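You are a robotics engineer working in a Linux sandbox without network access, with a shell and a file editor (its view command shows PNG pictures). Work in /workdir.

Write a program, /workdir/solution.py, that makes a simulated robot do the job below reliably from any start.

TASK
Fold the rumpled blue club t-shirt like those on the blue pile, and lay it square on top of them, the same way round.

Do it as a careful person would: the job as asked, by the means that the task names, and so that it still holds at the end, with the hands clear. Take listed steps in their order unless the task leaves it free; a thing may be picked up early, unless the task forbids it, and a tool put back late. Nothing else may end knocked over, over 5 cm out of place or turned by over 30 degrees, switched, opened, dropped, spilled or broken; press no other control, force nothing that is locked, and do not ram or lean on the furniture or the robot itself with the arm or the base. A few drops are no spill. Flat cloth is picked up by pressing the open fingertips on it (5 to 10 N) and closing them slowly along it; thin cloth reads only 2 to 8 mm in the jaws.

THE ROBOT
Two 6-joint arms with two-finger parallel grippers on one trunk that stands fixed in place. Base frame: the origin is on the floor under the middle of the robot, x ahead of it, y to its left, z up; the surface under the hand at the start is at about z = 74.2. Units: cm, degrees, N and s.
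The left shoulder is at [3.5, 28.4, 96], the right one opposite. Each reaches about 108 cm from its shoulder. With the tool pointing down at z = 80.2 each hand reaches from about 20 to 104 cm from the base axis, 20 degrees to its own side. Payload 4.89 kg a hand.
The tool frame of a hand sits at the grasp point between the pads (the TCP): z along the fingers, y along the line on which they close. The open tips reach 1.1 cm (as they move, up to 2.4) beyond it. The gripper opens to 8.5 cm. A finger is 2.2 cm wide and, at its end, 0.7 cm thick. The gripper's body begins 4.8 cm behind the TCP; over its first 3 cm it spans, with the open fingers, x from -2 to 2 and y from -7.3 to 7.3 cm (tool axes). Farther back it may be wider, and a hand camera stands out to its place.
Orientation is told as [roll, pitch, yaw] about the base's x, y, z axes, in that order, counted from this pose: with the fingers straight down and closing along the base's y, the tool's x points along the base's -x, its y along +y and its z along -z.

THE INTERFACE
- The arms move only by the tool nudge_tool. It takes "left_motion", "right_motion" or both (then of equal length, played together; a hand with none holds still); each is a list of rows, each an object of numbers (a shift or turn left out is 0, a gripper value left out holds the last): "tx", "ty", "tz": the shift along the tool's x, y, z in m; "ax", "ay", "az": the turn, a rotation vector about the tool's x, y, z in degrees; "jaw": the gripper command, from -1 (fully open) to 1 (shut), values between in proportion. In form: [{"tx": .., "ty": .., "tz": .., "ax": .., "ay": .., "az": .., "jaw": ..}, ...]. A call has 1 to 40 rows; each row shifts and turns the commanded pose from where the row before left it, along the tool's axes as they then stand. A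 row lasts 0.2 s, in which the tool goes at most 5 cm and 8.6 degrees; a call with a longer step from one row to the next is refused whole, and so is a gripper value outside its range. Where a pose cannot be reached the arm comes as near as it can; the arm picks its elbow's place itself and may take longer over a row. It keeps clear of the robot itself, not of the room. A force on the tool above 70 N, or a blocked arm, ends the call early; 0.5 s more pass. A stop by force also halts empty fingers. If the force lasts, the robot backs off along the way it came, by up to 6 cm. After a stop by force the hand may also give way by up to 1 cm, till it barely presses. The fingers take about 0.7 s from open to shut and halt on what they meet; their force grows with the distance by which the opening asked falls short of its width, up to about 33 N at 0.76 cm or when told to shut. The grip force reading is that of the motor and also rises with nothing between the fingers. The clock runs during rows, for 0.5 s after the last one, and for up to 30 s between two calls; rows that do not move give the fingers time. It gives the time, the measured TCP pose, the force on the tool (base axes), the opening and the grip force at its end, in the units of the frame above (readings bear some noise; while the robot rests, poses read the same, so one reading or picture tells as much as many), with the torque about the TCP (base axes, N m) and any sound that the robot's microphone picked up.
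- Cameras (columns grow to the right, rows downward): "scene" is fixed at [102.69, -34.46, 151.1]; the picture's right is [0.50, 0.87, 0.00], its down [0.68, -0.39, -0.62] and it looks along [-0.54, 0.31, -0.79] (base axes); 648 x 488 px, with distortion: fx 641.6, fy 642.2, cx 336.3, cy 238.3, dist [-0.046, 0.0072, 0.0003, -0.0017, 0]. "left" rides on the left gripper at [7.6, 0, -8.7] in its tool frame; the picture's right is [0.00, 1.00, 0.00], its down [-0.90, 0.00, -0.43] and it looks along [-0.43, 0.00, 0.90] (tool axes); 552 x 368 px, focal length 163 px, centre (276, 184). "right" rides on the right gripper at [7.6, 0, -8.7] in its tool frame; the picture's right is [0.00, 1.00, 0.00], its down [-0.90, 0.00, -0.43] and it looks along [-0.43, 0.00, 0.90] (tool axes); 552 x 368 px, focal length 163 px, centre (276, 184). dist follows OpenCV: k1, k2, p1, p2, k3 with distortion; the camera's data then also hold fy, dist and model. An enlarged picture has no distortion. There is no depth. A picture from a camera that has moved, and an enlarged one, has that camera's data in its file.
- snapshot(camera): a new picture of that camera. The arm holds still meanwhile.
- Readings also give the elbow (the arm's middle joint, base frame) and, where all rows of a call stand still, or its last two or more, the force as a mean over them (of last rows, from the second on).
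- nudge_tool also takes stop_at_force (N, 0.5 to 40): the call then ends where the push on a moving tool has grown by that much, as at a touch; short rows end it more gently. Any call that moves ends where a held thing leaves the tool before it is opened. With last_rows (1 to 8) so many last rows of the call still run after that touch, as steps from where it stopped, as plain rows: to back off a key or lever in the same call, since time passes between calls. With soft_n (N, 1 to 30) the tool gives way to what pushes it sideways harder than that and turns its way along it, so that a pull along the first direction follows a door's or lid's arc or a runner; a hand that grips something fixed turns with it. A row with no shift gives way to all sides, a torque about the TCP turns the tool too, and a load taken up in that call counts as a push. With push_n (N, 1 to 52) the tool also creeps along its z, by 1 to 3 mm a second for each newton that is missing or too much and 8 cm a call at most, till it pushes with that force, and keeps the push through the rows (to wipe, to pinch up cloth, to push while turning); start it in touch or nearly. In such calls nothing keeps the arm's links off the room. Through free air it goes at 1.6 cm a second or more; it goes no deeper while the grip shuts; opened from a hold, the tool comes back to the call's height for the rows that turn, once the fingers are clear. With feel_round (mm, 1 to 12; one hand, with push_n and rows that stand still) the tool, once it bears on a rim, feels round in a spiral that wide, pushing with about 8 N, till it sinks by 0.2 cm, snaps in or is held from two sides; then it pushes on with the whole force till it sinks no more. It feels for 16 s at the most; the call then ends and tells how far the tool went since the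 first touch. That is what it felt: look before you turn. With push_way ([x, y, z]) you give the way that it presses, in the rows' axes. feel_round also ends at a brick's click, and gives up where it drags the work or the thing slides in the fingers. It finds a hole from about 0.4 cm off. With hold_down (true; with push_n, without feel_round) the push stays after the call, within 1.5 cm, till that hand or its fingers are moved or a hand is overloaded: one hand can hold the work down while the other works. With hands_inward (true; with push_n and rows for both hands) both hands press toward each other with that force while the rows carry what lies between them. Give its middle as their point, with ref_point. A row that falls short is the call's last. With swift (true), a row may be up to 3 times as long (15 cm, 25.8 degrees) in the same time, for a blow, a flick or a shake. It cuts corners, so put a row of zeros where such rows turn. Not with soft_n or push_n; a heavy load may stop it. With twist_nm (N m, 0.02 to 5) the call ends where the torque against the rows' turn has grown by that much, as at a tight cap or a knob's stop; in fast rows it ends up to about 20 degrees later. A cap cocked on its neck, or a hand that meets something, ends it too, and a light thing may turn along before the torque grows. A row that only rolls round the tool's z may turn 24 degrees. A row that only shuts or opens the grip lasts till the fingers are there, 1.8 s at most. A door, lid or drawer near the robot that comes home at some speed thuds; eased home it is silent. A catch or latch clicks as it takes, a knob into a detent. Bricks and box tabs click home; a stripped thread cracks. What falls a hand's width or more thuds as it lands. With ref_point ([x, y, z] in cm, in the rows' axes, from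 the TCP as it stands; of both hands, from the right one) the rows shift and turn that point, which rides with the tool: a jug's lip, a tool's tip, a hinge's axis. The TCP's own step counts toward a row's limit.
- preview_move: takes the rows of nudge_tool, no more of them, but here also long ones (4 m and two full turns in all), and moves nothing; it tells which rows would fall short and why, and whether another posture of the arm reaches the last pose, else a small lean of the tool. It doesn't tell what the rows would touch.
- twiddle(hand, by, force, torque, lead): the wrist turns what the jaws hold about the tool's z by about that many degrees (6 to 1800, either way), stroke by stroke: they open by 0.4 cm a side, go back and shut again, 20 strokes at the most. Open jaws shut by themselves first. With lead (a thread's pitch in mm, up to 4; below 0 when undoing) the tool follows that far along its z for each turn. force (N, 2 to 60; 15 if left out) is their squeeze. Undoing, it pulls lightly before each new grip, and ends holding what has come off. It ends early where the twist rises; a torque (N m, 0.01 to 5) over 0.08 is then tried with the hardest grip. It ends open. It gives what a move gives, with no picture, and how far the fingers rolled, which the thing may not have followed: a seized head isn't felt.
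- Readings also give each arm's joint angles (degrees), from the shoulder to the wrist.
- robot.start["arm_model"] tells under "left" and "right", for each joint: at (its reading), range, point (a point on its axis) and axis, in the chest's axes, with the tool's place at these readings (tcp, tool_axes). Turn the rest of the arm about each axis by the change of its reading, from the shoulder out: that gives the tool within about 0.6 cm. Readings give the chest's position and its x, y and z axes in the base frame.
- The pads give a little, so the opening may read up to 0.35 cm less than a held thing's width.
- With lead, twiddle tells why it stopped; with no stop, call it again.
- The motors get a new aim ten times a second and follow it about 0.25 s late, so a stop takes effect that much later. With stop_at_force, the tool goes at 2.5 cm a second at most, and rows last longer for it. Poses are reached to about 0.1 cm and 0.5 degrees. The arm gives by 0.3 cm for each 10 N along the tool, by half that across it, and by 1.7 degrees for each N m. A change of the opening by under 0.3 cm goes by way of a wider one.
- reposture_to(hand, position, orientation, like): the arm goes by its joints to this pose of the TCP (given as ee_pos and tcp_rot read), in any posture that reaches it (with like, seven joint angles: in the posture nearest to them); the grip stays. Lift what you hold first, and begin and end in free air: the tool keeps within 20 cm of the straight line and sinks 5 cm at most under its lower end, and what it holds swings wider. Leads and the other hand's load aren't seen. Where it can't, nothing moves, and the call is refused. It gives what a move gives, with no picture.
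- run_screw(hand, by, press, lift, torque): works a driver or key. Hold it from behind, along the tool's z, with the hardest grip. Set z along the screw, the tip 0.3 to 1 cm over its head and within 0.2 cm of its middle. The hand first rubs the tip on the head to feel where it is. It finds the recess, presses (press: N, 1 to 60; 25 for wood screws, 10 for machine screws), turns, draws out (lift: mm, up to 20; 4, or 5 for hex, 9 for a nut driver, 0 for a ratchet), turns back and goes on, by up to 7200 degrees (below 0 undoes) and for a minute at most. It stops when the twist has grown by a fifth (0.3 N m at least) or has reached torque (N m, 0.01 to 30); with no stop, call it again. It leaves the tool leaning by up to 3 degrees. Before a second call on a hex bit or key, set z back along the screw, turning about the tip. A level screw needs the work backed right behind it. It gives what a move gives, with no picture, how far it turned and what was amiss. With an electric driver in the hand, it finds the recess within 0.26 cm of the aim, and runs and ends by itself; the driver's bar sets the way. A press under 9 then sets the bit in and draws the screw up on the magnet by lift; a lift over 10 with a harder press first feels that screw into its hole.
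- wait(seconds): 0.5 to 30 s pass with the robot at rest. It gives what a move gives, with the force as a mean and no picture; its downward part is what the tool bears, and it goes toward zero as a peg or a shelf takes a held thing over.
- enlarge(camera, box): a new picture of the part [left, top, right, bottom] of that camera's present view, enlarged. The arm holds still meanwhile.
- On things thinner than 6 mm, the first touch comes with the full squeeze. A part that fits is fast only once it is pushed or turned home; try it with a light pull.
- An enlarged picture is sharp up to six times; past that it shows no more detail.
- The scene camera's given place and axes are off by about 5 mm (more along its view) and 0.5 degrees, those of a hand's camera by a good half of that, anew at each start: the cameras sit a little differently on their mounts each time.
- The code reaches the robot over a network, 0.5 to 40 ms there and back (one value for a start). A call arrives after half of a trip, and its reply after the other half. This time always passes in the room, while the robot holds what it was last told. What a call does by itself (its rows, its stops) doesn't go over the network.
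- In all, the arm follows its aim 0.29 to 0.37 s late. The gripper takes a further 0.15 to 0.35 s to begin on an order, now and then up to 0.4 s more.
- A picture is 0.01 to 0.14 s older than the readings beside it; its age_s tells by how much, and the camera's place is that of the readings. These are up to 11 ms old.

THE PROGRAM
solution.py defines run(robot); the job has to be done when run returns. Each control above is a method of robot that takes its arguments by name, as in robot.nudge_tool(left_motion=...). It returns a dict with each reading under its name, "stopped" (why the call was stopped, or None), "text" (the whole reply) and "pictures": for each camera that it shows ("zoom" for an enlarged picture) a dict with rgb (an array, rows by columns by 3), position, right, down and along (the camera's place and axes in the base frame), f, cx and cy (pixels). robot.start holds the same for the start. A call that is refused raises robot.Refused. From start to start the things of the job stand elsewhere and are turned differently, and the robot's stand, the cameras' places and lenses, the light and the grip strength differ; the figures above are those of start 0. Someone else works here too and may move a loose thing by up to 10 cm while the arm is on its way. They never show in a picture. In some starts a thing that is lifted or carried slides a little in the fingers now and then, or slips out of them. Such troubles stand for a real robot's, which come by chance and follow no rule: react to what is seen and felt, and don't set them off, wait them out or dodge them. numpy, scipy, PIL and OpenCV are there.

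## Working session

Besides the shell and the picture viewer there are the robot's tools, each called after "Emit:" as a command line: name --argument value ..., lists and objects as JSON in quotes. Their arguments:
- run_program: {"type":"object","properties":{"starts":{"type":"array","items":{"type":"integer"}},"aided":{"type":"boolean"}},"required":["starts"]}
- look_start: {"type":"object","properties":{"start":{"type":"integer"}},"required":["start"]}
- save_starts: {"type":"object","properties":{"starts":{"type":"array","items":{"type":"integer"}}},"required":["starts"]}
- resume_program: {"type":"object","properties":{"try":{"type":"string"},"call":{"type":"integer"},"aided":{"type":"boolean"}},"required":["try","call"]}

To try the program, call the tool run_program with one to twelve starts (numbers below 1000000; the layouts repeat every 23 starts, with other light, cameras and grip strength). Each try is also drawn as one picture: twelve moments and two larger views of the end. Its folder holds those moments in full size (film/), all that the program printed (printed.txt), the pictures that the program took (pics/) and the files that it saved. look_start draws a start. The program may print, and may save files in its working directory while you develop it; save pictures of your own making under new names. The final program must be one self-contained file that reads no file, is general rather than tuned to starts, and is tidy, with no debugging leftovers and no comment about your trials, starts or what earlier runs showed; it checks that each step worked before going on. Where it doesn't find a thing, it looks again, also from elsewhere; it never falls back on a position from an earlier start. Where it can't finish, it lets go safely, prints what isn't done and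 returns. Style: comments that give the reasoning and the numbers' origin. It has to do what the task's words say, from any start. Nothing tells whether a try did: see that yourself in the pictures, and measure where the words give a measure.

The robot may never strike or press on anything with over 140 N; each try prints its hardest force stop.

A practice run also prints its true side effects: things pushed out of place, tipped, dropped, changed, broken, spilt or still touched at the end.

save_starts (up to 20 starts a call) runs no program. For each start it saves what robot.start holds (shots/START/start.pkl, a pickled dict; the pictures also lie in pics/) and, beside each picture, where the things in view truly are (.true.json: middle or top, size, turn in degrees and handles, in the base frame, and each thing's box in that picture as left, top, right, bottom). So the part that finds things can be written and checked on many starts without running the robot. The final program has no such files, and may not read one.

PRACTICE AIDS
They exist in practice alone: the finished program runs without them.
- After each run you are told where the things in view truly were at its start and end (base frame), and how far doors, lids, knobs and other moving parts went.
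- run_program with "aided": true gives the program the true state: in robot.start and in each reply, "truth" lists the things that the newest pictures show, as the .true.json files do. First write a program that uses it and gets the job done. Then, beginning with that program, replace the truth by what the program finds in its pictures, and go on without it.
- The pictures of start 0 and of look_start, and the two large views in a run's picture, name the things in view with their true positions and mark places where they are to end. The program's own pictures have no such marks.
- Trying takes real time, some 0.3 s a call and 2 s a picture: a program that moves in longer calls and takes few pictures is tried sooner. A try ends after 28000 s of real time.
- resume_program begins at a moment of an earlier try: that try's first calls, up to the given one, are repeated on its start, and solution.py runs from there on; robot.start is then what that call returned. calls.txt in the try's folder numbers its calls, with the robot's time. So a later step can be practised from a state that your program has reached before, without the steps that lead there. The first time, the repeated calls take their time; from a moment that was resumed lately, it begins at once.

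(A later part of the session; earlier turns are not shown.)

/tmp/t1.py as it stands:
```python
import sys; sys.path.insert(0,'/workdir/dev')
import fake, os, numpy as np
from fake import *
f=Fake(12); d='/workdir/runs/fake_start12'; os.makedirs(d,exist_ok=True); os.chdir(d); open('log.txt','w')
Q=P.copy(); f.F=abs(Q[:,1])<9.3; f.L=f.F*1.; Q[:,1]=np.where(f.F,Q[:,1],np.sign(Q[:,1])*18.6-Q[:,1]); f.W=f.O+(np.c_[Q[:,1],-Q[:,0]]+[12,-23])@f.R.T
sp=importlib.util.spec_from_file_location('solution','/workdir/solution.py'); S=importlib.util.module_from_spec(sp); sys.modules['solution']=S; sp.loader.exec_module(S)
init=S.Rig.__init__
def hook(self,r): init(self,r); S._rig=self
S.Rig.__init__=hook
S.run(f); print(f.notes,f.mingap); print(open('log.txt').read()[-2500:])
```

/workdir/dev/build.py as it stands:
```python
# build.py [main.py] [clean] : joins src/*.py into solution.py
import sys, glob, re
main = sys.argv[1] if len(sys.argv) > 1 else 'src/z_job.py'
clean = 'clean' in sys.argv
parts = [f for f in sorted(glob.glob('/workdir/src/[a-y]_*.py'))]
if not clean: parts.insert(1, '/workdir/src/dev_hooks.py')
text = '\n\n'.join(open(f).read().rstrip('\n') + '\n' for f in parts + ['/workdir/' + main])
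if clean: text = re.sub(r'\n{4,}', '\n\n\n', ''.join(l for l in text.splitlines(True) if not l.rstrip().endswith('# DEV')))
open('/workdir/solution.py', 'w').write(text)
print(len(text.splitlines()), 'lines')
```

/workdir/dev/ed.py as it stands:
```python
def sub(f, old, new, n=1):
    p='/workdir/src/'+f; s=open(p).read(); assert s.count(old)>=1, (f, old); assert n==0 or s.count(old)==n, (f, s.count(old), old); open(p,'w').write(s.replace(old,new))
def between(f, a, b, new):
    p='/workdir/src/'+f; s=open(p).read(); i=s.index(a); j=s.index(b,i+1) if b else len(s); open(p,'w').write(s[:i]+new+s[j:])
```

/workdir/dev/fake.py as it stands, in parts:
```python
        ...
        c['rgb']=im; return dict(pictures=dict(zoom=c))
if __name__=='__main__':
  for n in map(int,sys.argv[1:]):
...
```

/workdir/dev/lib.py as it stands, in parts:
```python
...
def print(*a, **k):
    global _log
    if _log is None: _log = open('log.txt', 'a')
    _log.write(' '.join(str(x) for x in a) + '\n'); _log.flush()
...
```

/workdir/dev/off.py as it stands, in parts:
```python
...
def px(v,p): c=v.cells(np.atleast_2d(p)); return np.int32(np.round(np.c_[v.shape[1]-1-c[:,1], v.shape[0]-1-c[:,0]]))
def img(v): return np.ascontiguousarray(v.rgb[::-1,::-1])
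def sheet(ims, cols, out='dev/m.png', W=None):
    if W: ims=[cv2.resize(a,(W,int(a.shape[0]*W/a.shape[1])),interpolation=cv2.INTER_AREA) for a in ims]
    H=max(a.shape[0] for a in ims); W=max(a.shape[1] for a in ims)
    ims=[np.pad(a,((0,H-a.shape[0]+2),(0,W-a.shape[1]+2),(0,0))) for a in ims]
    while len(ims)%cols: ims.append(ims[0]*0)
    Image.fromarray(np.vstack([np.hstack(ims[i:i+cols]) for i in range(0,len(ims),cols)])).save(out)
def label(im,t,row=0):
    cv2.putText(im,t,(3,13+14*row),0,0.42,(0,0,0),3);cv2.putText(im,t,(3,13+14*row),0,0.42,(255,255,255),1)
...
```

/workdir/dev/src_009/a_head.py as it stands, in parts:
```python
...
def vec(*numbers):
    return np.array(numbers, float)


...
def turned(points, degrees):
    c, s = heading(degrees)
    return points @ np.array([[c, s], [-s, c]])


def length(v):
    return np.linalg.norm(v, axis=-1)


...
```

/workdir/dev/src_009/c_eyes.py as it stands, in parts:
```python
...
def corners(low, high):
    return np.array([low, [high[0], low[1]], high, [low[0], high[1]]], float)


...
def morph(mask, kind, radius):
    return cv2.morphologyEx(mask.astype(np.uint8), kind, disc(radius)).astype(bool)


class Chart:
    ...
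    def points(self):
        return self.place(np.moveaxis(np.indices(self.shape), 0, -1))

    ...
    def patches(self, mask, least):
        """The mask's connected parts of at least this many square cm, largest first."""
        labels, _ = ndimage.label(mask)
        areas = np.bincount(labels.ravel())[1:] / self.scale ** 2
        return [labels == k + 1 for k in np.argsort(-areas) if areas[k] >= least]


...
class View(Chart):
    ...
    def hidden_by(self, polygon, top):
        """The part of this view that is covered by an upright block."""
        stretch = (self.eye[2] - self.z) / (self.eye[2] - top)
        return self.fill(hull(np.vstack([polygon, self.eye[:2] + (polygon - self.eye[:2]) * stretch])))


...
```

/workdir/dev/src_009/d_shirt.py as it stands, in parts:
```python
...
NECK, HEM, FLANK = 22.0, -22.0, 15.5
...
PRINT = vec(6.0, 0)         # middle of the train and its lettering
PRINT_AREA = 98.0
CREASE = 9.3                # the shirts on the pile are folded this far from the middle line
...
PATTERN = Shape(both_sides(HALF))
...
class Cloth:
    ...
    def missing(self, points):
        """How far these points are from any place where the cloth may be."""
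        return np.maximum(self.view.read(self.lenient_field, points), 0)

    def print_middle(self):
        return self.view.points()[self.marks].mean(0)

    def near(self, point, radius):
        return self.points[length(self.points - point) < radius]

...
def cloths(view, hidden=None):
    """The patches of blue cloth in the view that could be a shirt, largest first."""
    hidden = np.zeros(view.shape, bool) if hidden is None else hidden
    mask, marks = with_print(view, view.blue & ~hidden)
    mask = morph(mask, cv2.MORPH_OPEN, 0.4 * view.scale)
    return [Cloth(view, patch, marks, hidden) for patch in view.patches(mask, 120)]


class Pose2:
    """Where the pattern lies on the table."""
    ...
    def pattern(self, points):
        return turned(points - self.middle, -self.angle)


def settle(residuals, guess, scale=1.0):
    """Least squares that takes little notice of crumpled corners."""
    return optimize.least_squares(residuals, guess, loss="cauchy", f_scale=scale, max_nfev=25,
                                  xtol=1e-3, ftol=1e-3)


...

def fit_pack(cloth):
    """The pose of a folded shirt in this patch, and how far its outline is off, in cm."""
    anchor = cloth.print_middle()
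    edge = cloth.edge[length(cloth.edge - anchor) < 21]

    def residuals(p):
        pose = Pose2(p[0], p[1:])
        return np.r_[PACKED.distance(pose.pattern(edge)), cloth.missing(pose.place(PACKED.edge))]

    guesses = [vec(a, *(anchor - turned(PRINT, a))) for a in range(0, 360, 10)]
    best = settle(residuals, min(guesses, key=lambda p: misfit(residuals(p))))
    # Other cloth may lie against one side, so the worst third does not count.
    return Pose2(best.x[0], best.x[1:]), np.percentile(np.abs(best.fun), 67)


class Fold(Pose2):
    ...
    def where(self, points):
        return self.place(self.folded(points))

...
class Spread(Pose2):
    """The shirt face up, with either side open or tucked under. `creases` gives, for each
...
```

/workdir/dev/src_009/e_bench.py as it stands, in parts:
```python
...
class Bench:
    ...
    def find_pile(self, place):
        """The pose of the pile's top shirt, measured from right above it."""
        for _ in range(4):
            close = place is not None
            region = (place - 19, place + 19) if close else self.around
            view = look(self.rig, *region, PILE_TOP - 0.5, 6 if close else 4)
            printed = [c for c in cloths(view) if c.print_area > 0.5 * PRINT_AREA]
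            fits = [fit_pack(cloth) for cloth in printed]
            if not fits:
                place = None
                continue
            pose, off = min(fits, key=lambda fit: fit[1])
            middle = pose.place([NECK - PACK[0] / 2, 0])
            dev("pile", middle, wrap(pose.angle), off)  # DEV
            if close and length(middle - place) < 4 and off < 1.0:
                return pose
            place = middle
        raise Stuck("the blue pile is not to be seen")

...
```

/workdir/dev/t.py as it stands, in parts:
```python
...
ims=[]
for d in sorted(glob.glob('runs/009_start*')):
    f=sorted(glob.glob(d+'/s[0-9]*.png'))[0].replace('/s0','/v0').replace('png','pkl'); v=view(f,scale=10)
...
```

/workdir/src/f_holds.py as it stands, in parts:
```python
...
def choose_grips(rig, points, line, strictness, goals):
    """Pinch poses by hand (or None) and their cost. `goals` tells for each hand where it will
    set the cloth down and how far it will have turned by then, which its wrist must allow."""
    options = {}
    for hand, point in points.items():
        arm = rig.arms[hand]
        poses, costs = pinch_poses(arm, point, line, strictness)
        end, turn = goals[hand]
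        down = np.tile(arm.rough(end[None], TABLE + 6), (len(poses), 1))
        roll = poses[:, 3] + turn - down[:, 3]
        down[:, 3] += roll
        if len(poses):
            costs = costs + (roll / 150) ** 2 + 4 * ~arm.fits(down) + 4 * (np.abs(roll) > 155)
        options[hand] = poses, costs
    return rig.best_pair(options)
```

```bash
cd /workdir; cat > /tmp/e2.py <<'EOF'
import sys; sys.path.insert(0,'/workdir/dev')
from ed import *
sub('d_shirt.py','''    def near(self, point, radius):''','''    def prints(self):
        """The middle of each print, for two shirts that touch make one patch."""
        view = self.view
        groups = view.patches(morph(self.marks, cv2.MORPH_DILATE, 2 * view.scale), PRINT_AREA)
        return [view.points()[group & self.marks].mean(0) for group in groups]

    def near(self, point, radius):''')
sub('d_shirt.py','''def fit_pack(cloth):
    """The pose of a folded shirt in this patch, and how far its outline is off, in cm."""
    anchor = cloth.print_middle()
''','''def fit_pack(cloth, anchor):
    """The pose of a folded shirt with its print here, and how far its outline is off, in cm."""
''')
sub('e_bench.py','''            printed = [c for c in cloths(view) if c.print_area > 0.5 * PRINT_AREA]
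            fits = [fit_pack(cloth) for cloth in printed]
''','''            fits = [fit_pack(cloth, anchor) for cloth in cloths(view) for anchor in cloth.prints()]
''')
EOF
python3 /tmp/e2.py; sed -i 's/+\[12,-23\])/+[12,-25])/' /tmp/t1.py; python3 dev/build.py dev/x_stack.py;  python3 /tmp/t1.py | cut -c1-250
```

```text
1130 lines
[] 1.6825647
, 0.0, 0.0] err 0.0 F [0.0, 0.0, 0.0] w8.5 g0 | r [18.7, -24.7, 94.0, -0.0, -4.0, 0.0] err 0.0 F [0.0, 0.0, 0.0] w8.5 g0
view 5 eye [11.9, -24.7, 105.6]
{'left': array([  19.04639435,  -24.25062499,   74.57622216, -135.29439826,
        -14.21461401,  -14.06928387]), 'right': array([ 4.73444351e+00, -2.37392550e+01,  7.43910130e+01, -1.80294398e+02,
        9.99986799e+00, -5.13819637e-02])} 3.3 [[19.5, -23.8], [4.3, -23.7]] 90.2
   [  17.6 real     1] n=25    | l [19.0, -24.3, 81.6, -135.3, -14.2, -14.1] err 0.0 F [0.0, 0.0, 0.0] w2.6 g0 | r [4.7, -23.7, 81.4, 179.7, 10.0, -0.1] err 0.0 F [0.0, 0.0, 0.0] w2.6 g0
   [  18.9 real     1] n=4    | l [19.0, -24.3, 75.2, -135.3, -14.2, -14.1] err 0.0 F [0.0, 0.0, 0.0] w2.6 g0 | r [4.7, -23.7, 75.0, 179.7, 10.0, -0.1] err 0.0 F [0.0, 0.0, 0.0] w2.6 g0
   [  20.4 real     1] n=5 {'push_n': 6.5}   | l [19.0, -24.3, 75.2, -135.3, -14.2, -14.1] err 0.0 F [0.0, 0.0, 0.0] w0.4 g0 | r [4.7, -23.7, 75.0, 179.7, 10.0, -0.1] err 0.0 F [0.0, 0.0, 0.0] w0.4 g0
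   [  21.3 real     1] n=2    | l [19.1, -24.2, 76.6, -135.3, -14.2, -14.1] err 0.0 F [0.0, 0.0, 0.0] w0.4 g0 | r [4.7, -23.7, 76.4, 179.7, 10.0, -0.1] err 0.0 F [0.0, 0.0, 0.0] w0.4 g0
   [  22.6 real     1] n=4    | l [19.1, -24.2, 87.2, -135.3, -13.0, -27.0] err 0.0 F [0.0, 0.0, 0.0] w0.4 g0 | r [4.7, -23.7, 87.2, 179.7, 10.0, -0.1] err 0.0 F [0.0, 0.0, 0.0] w0.4 g0
   [  24.3 real     1] n=6    | l [19.1, -24.2, 102.2, -135.3, -13.0, -27.0] err 0.0 F [0.0, 0.0, 0.0] w0.4 g0 | r [4.7, -23.7, 102.2, 179.7, 10.0, -0.1] err 0.0 F [0.0, 0.0, 0.0] w0.4 g0
   [  28.6 real     1] n=19    | l [26.7, 17.3, 103.2, -45.0, 18.6, -7.5] err 0.0 F [0.0, 0.0, 0.0] w0.4 g0 | r [26.3, 3.0, 103.2, -90.0, 0.0, 10.0] err 0.0 F [0.0, 0.0, 0.0] w0.4 g0
   [  30.3 real     1] n=6    | l [16.7, 17.3, 91.2, -45.0, 18.6, -7.5] err 0.0 F [0.0, 0.0, 0.0] w0.4 g0 | r [16.3, 3.0, 91.2, -90.0, 0.0, 10.0] err 0.0 F [0.0, 0.0, 0.0] w0.4 g0
   [  32.2 real     1] n=7    | l [2.7, 17.3, 79.7, -45.0, 18.6, -7.5] err 0.0 F [0.0, 0.0, 0.0] w0.4 g0 | r [2.3, 3.0, 79.7, -90.0, 0.0, 10.0] err 0.0 F [0.0, 0.0, 0.0] w0.4 g0
   [  33.5 real     1] n=4    | l [1.2, 17.3, 87.7, -45.0, 18.6, -7.5] err 0.0 F [0.0, 0.0, 0.0] w3.5 g0 | r [0.8, 3.0, 87.7, -90.0, 0.0, 10.0] err 0.0 F [0.0, 0.0, 0.0] w3.5 g0
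   [  37.2 real     1] n=16    | l [44.3, 59.2, 108.0, -45.0, 0.0, -0.0] err 0.0 F [0.0, 0.0, 0.0] w3.5 g0 | r [19.8, 10.2, 104.3, -0.0, -4.0, 0.0] err 0.0 F [0.0, 0.0, 0.0] w3.5 g0
view 6 eye [13.0, 10.2, 115.9]
```

```bash
cd /workdir; sed -i 's|(roll / 150) \*\* 2|(roll / 150) ** 4|' src/f_holds.py; python3 dev/build.py dev/x_stack.py;  python3 /tmp/t1.py | cut -c1-200 | tail -11
```

```text
1130 lines
   [  20.4 real     1] n=5 {'push_n': 6.5}   | l [19.0, -24.3, 75.2, -135.3, -14.2, -14.1] err 0.0 F [0.0, 0.0, 0.0] w0.4 g0 | r [4.7, -23.7, 75.0, 179.7, 10.0, -0.1] err 0.0 F [0.0, 0.0, 0.0] w0.4 g0
   [  21.3 real     1] n=2    | l [19.1, -24.2, 76.6, -135.3, -14.2, -14.1] err 0.0 F [0.0, 0.0, 0.0] w0.4 g0 | r [4.7, -23.7, 76.4, 179.7, 10.0, -0.1] err 0.0 F [0.0, 0.0, 0.0] w0.4 g0
   [  22.6 real     1] n=4    | l [19.1, -24.2, 87.2, -135.3, -13.0, -27.0] err 0.0 F [0.0, 0.0, 0.0] w0.4 g0 | r [4.7, -23.7, 87.2, 179.7, 10.0, -0.1] err 0.0 F [0.0, 0.0, 0.0] w0.4 g0
   [  24.3 real     1] n=6    | l [19.1, -24.2, 102.2, -135.3, -13.0, -27.0] err 0.0 F [0.0, 0.0, 0.0] w0.4 g0 | r [4.7, -23.7, 102.2, 179.7, 10.0, -0.1] err 0.0 F [0.0, 0.0, 0.0] w0.4 g0
   [  28.6 real     1] n=19    | l [26.7, 17.3, 103.2, -45.0, 18.6, -7.5] err 0.0 F [0.0, 0.0, 0.0] w0.4 g0 | r [26.3, 3.0, 103.2, -90.0, 0.0, 10.0] err 0.0 F [0.0, 0.0, 0.0] w0.4 g0
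   [  30.3 real     1] n=6    | l [16.7, 17.3, 91.2, -45.0, 18.6, -7.5] err 0.0 F [0.0, 0.0, 0.0] w0.4 g0 | r [16.3, 3.0, 91.2, -90.0, 0.0, 10.0] err 0.0 F [0.0, 0.0, 0.0] w0.4 g0
   [  32.2 real     1] n=7    | l [2.7, 17.3, 79.7, -45.0, 18.6, -7.5] err 0.0 F [0.0, 0.0, 0.0] w0.4 g0 | r [2.3, 3.0, 79.7, -90.0, 0.0, 10.0] err 0.0 F [0.0, 0.0, 0.0] w0.4 g0
   [  33.5 real     1] n=4    | l [1.2, 17.3, 87.7, -45.0, 18.6, -7.5] err 0.0 F [0.0, 0.0, 0.0] w3.5 g0 | r [0.8, 3.0, 87.7, -90.0, 0.0, 10.0] err 0.0 F [0.0, 0.0, 0.0] w3.5 g0
   [  37.2 real     1] n=16    | l [44.3, 59.2, 108.0, -45.0, 0.0, -0.0] err 0.0 F [0.0, 0.0, 0.0] w3.5 g0 | r [19.8, 10.2, 104.3, -0.0, -4.0, 0.0] err 0.0 F [0.0, 0.0, 0.0] w3.5 g0
view 6 eye [13.0, 10.2, 115.9]
```

Emit:
resume_program --try "009_start12" --call 82 --aided true

```text
start 12: the program crashed; ended at 206 s after 10 calls; force stops 4, the hardest at 87 N; side effects: none; picture: runs/011_start12/film.png
truly, at the start (base frame, cm): blue club t-shirt middle [73.8, 13.6, 76.3]; door lever middle [78.5, 73.1, 102.1], turned to -0.0 degrees (shut 0.0, open 40.0); folded blue t-shirt middle [50.4, -0.9, 77.1], turned -44.0 degrees; folded blue t-shirt middle [50.8, 0.1, 75.0], turned -46.0 degrees
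truly, at the end (base frame, cm): blue club t-shirt middle [71.2, 11.4, 76.1]; folded blue t-shirt middle [50.4, -0.9, 77.1], turned -44.0 degrees; folded blue t-shirt middle [50.8, 0.1, 75.0], turned -46.0 degrees; yellow polishing cloth middle [104.7, 0.5, 75.7]
truly, parts that move: door lever turns from 0 (shut) to 40 (open) degrees: -0 at the start, -0 to -0 on the way, -0 at the end; door turns from 0 (shut) to 100 (open) degrees: 0 at the start, 0 to 0 on the way, 0 at the end
Traceback (most recent call last):
  File "solution.py", line 1117, in run
    pts = spread.place([(x, spread.crease(1, x) - 1.9), (x, 1.9 - spread.crease(-1, x))])
          ^^^^^^^^^^^^
AttributeError: 'NoneType' object has no attribute 'place'
```

View /workdir/runs/011_start12/film.png

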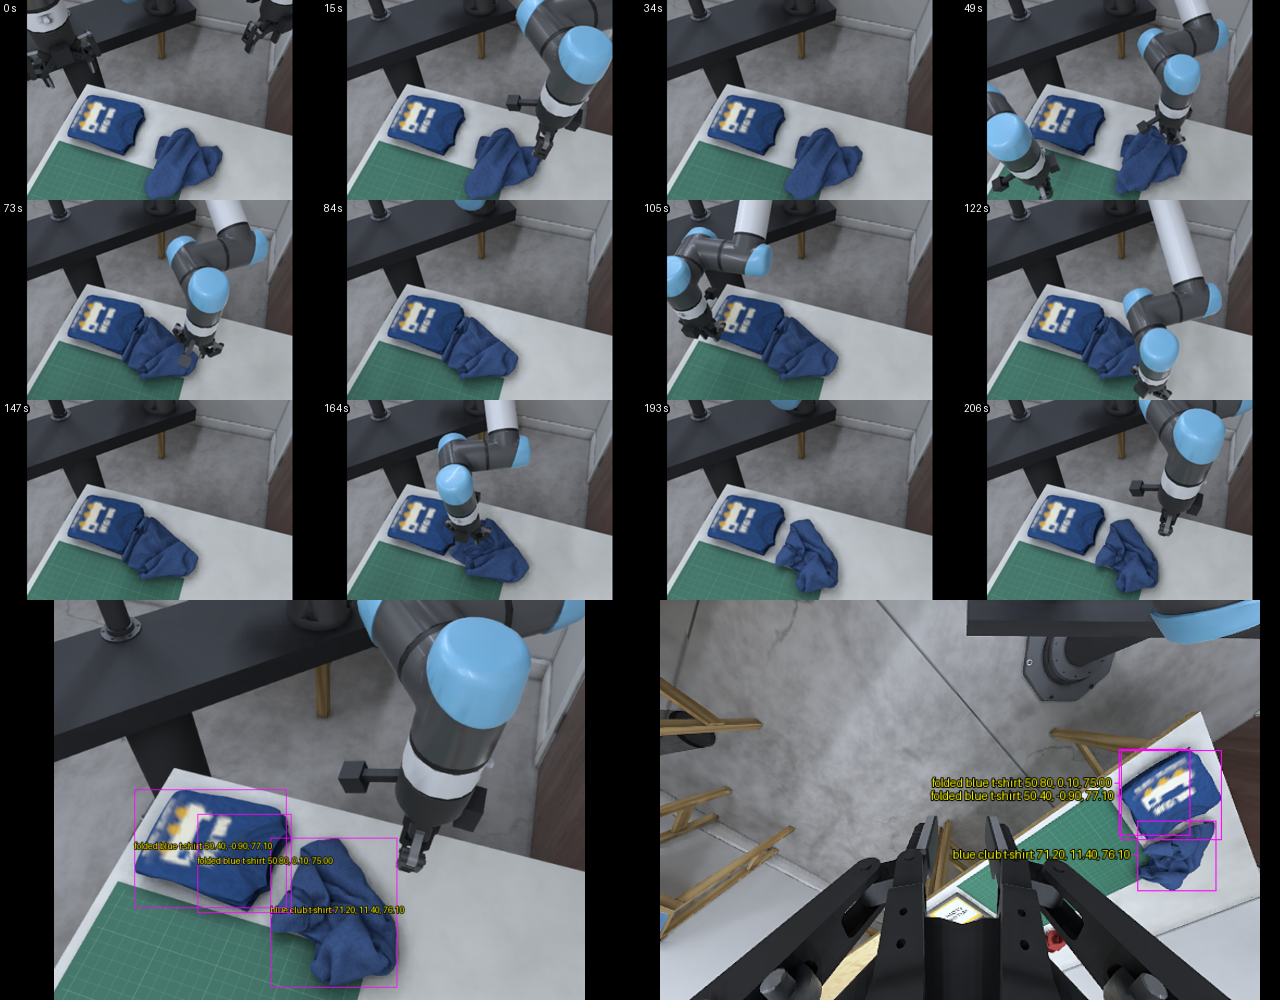

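```bash
cd /workdir; cat > /tmp/e3.py <<'EOF'
import sys; sys.path.insert(0,'/workdir/dev')
from ed import *
between('d_shirt.py','class Spread(Pose2):',None,'''class Spread:
    """The shirt face up, with either side open or tucked under. Its body may be pushed up and
    turned against its chest, since a pleat tends to form between the armpits. `creases` gives,
    for each tucked side (1 or -1), the crease's distance from the middle line at collar and hem."""

    HINGE = vec(4, 0)

    def __init__(self, p, sides):
        self.p, self.bend, self.pleat = p, p[3], p[4]
        self.chest = Pose2(p[0], p[1:3])
        self.body = Pose2(p[0] + p[3], self.chest.place(self.HINGE + p[4:6])
                          - turned(self.HINGE, p[0] + p[3]))
        self.creases = {side: p[6 + 2 * k:8 + 2 * k] for k, side in enumerate(sides)}
        self.angle = p[0] + p[3] / 2

    def place(self, points):
        points = np.asarray(points, float)
        return np.where(points[..., :1] > self.HINGE[0] - 0.5,
                        self.chest.place(points), self.body.place(points))

    def crease(self, side, x):
        at_collar, at_hem = self.creases.get(side, (40, 40))
        return at_hem + (at_collar - at_hem) * (x - HEM) / (NECK - HEM)

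    def distance(self, points):
        parts = []
        for pose, sign in ((self.chest, 1), (self.body, -1)):
            within = pose.pattern(points)
            x, y = within.T
            parts.append(np.max([PATTERN.distance(within), sign * (self.HINGE[0] - x) - 1,
                                 y - self.crease(1, x), -y - self.crease(-1, x)], 0))
        return np.minimum(*parts)

    def outline(self):
        x, y = PATTERN.edge.T
        return self.place(np.c_[x, np.clip(y, -self.crease(-1, x), self.crease(1, x))])

    def errors(self, cloth):
        return np.r_[self.distance(cloth.true_edge), cloth.missing(self.outline())]

    def misfit(self, cloth, around=None):
        """How far the outlines differ, in cm: all over, or within 9 cm of a point."""
        errors = self.errors(cloth)
        if around is not None:
            errors = errors[length(np.vstack([cloth.true_edge, self.outline()]) - around) < 9]
        return misfit(errors) if len(errors) else np.inf


def fit_spread(cloth, sides, guess=None):
    """The face-up shirt with these sides tucked that matches the patch best. Without a guess
    the print has to be seen, else there is none."""
    if guess is None and cloth.print_area < 0.45 * PRINT_AREA:
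        return None
    anchor = cloth.print_middle() if guess is None else guess.place(PRINT)

    def residuals(p):
        spread = Spread(p, sides)
        along, aside = spread.chest.pattern(anchor) - PRINT
        # Repeats weigh a residual without making it an outlier.
        return np.r_[spread.errors(cloth), [along] * 3, [aside] * 10,
                     [spread.bend / 15, spread.pleat / 6, min(spread.pleat, 0), p[5] / 2] * 4]

    guesses = [guess.p] if guess else [
        vec(a, *(anchor - turned(PRINT, a)), 0, pleat, 0, *[CREASE] * 2 * len(sides))
        for a in range(0, 360, 8) for pleat in (0, 5)]
    guesses.sort(key=lambda p: misfit(residuals(p)))
    return Spread(min((settle(residuals, p) for p in guesses[:3]), key=lambda r: r.cost).x, sides)
''')
EOF
python3 /tmp/e3.py; python3 dev/build.py dev/x_stack.py; cat > dev/t_spread.py <<'EOF'
import sys; sys.path.insert(0,'/workdir/dev')
from off import *
import time
def cloth_of(f):
    v=view(f); pile=S.Pose2(0,[2.45,10.1]).place(S.corners(S.vec(-1.9,-10.45),S.vec(23,10.45)))
    c=S.cloths(v, v.hidden_by(pile,S.PILE_TOP)|(v.points()[...,0]<-2.2)); return c[0] if c else None
def cp(side): return np.array([(17.6, 9.3), (-20, 9.3)]) * [1, side]
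if __name__=='__main__':
  ims=[]
  for d in sorted(glob.glob('runs/009_start*')):
    L=[l.split() for l in open(d+'/log.txt') if l.startswith(('STEP','STATE'))]; n=0
    for l in L:
        if l[0]=='STEP': n=n+1 if l[1]=='tuck' else 0; continue
        c=cloth_of(f'{d}/v{int(l[1]):02d}.pkl')
        if c.print_area<44 or c.area<700: continue
        t=time.time(); sp=min((S.fit_spread(c,s) for s in [[()],[(1,),(-1,)],[(1,-1)]][n]),key=lambda s:s.misfit(c)); im=img(c.view)
        for q in px(c.view,sp.outline()): cv2.circle(im,tuple(q),1,(0,255,0),-1)
        for s in (1,-1):
            for p in sp.place(cp(s)):
                q=tuple(px(c.view,p)[0]); cv2.circle(im,q,3,(255,0,0),-1); cv2.putText(im,f'{sp.misfit(c,p):.1f}',q,0,.5,(255,255,0),1)
        k=260/max(im.shape[:2]); im=cv2.resize(im,None,fx=k,fy=k,interpolation=cv2.INTER_AREA)
        label(im,f'{d[14:]}/{l[1]} m{sp.misfit(c):.2f} b{sp.bend:.0f} p{sp.pleat:.1f} s{sp.p[5]:.1f} x{sp.errors(c).max():.1f}'); label(im,' '.join(str(x.round(1)) for x in sp.creases.values()),1); ims.append(im)
  print(len(ims),time.time()-t); sheet(ims,7)
EOF
python3 dev/t_spread.py
```

```text
1155 lines
34 0.24988222122192383
```

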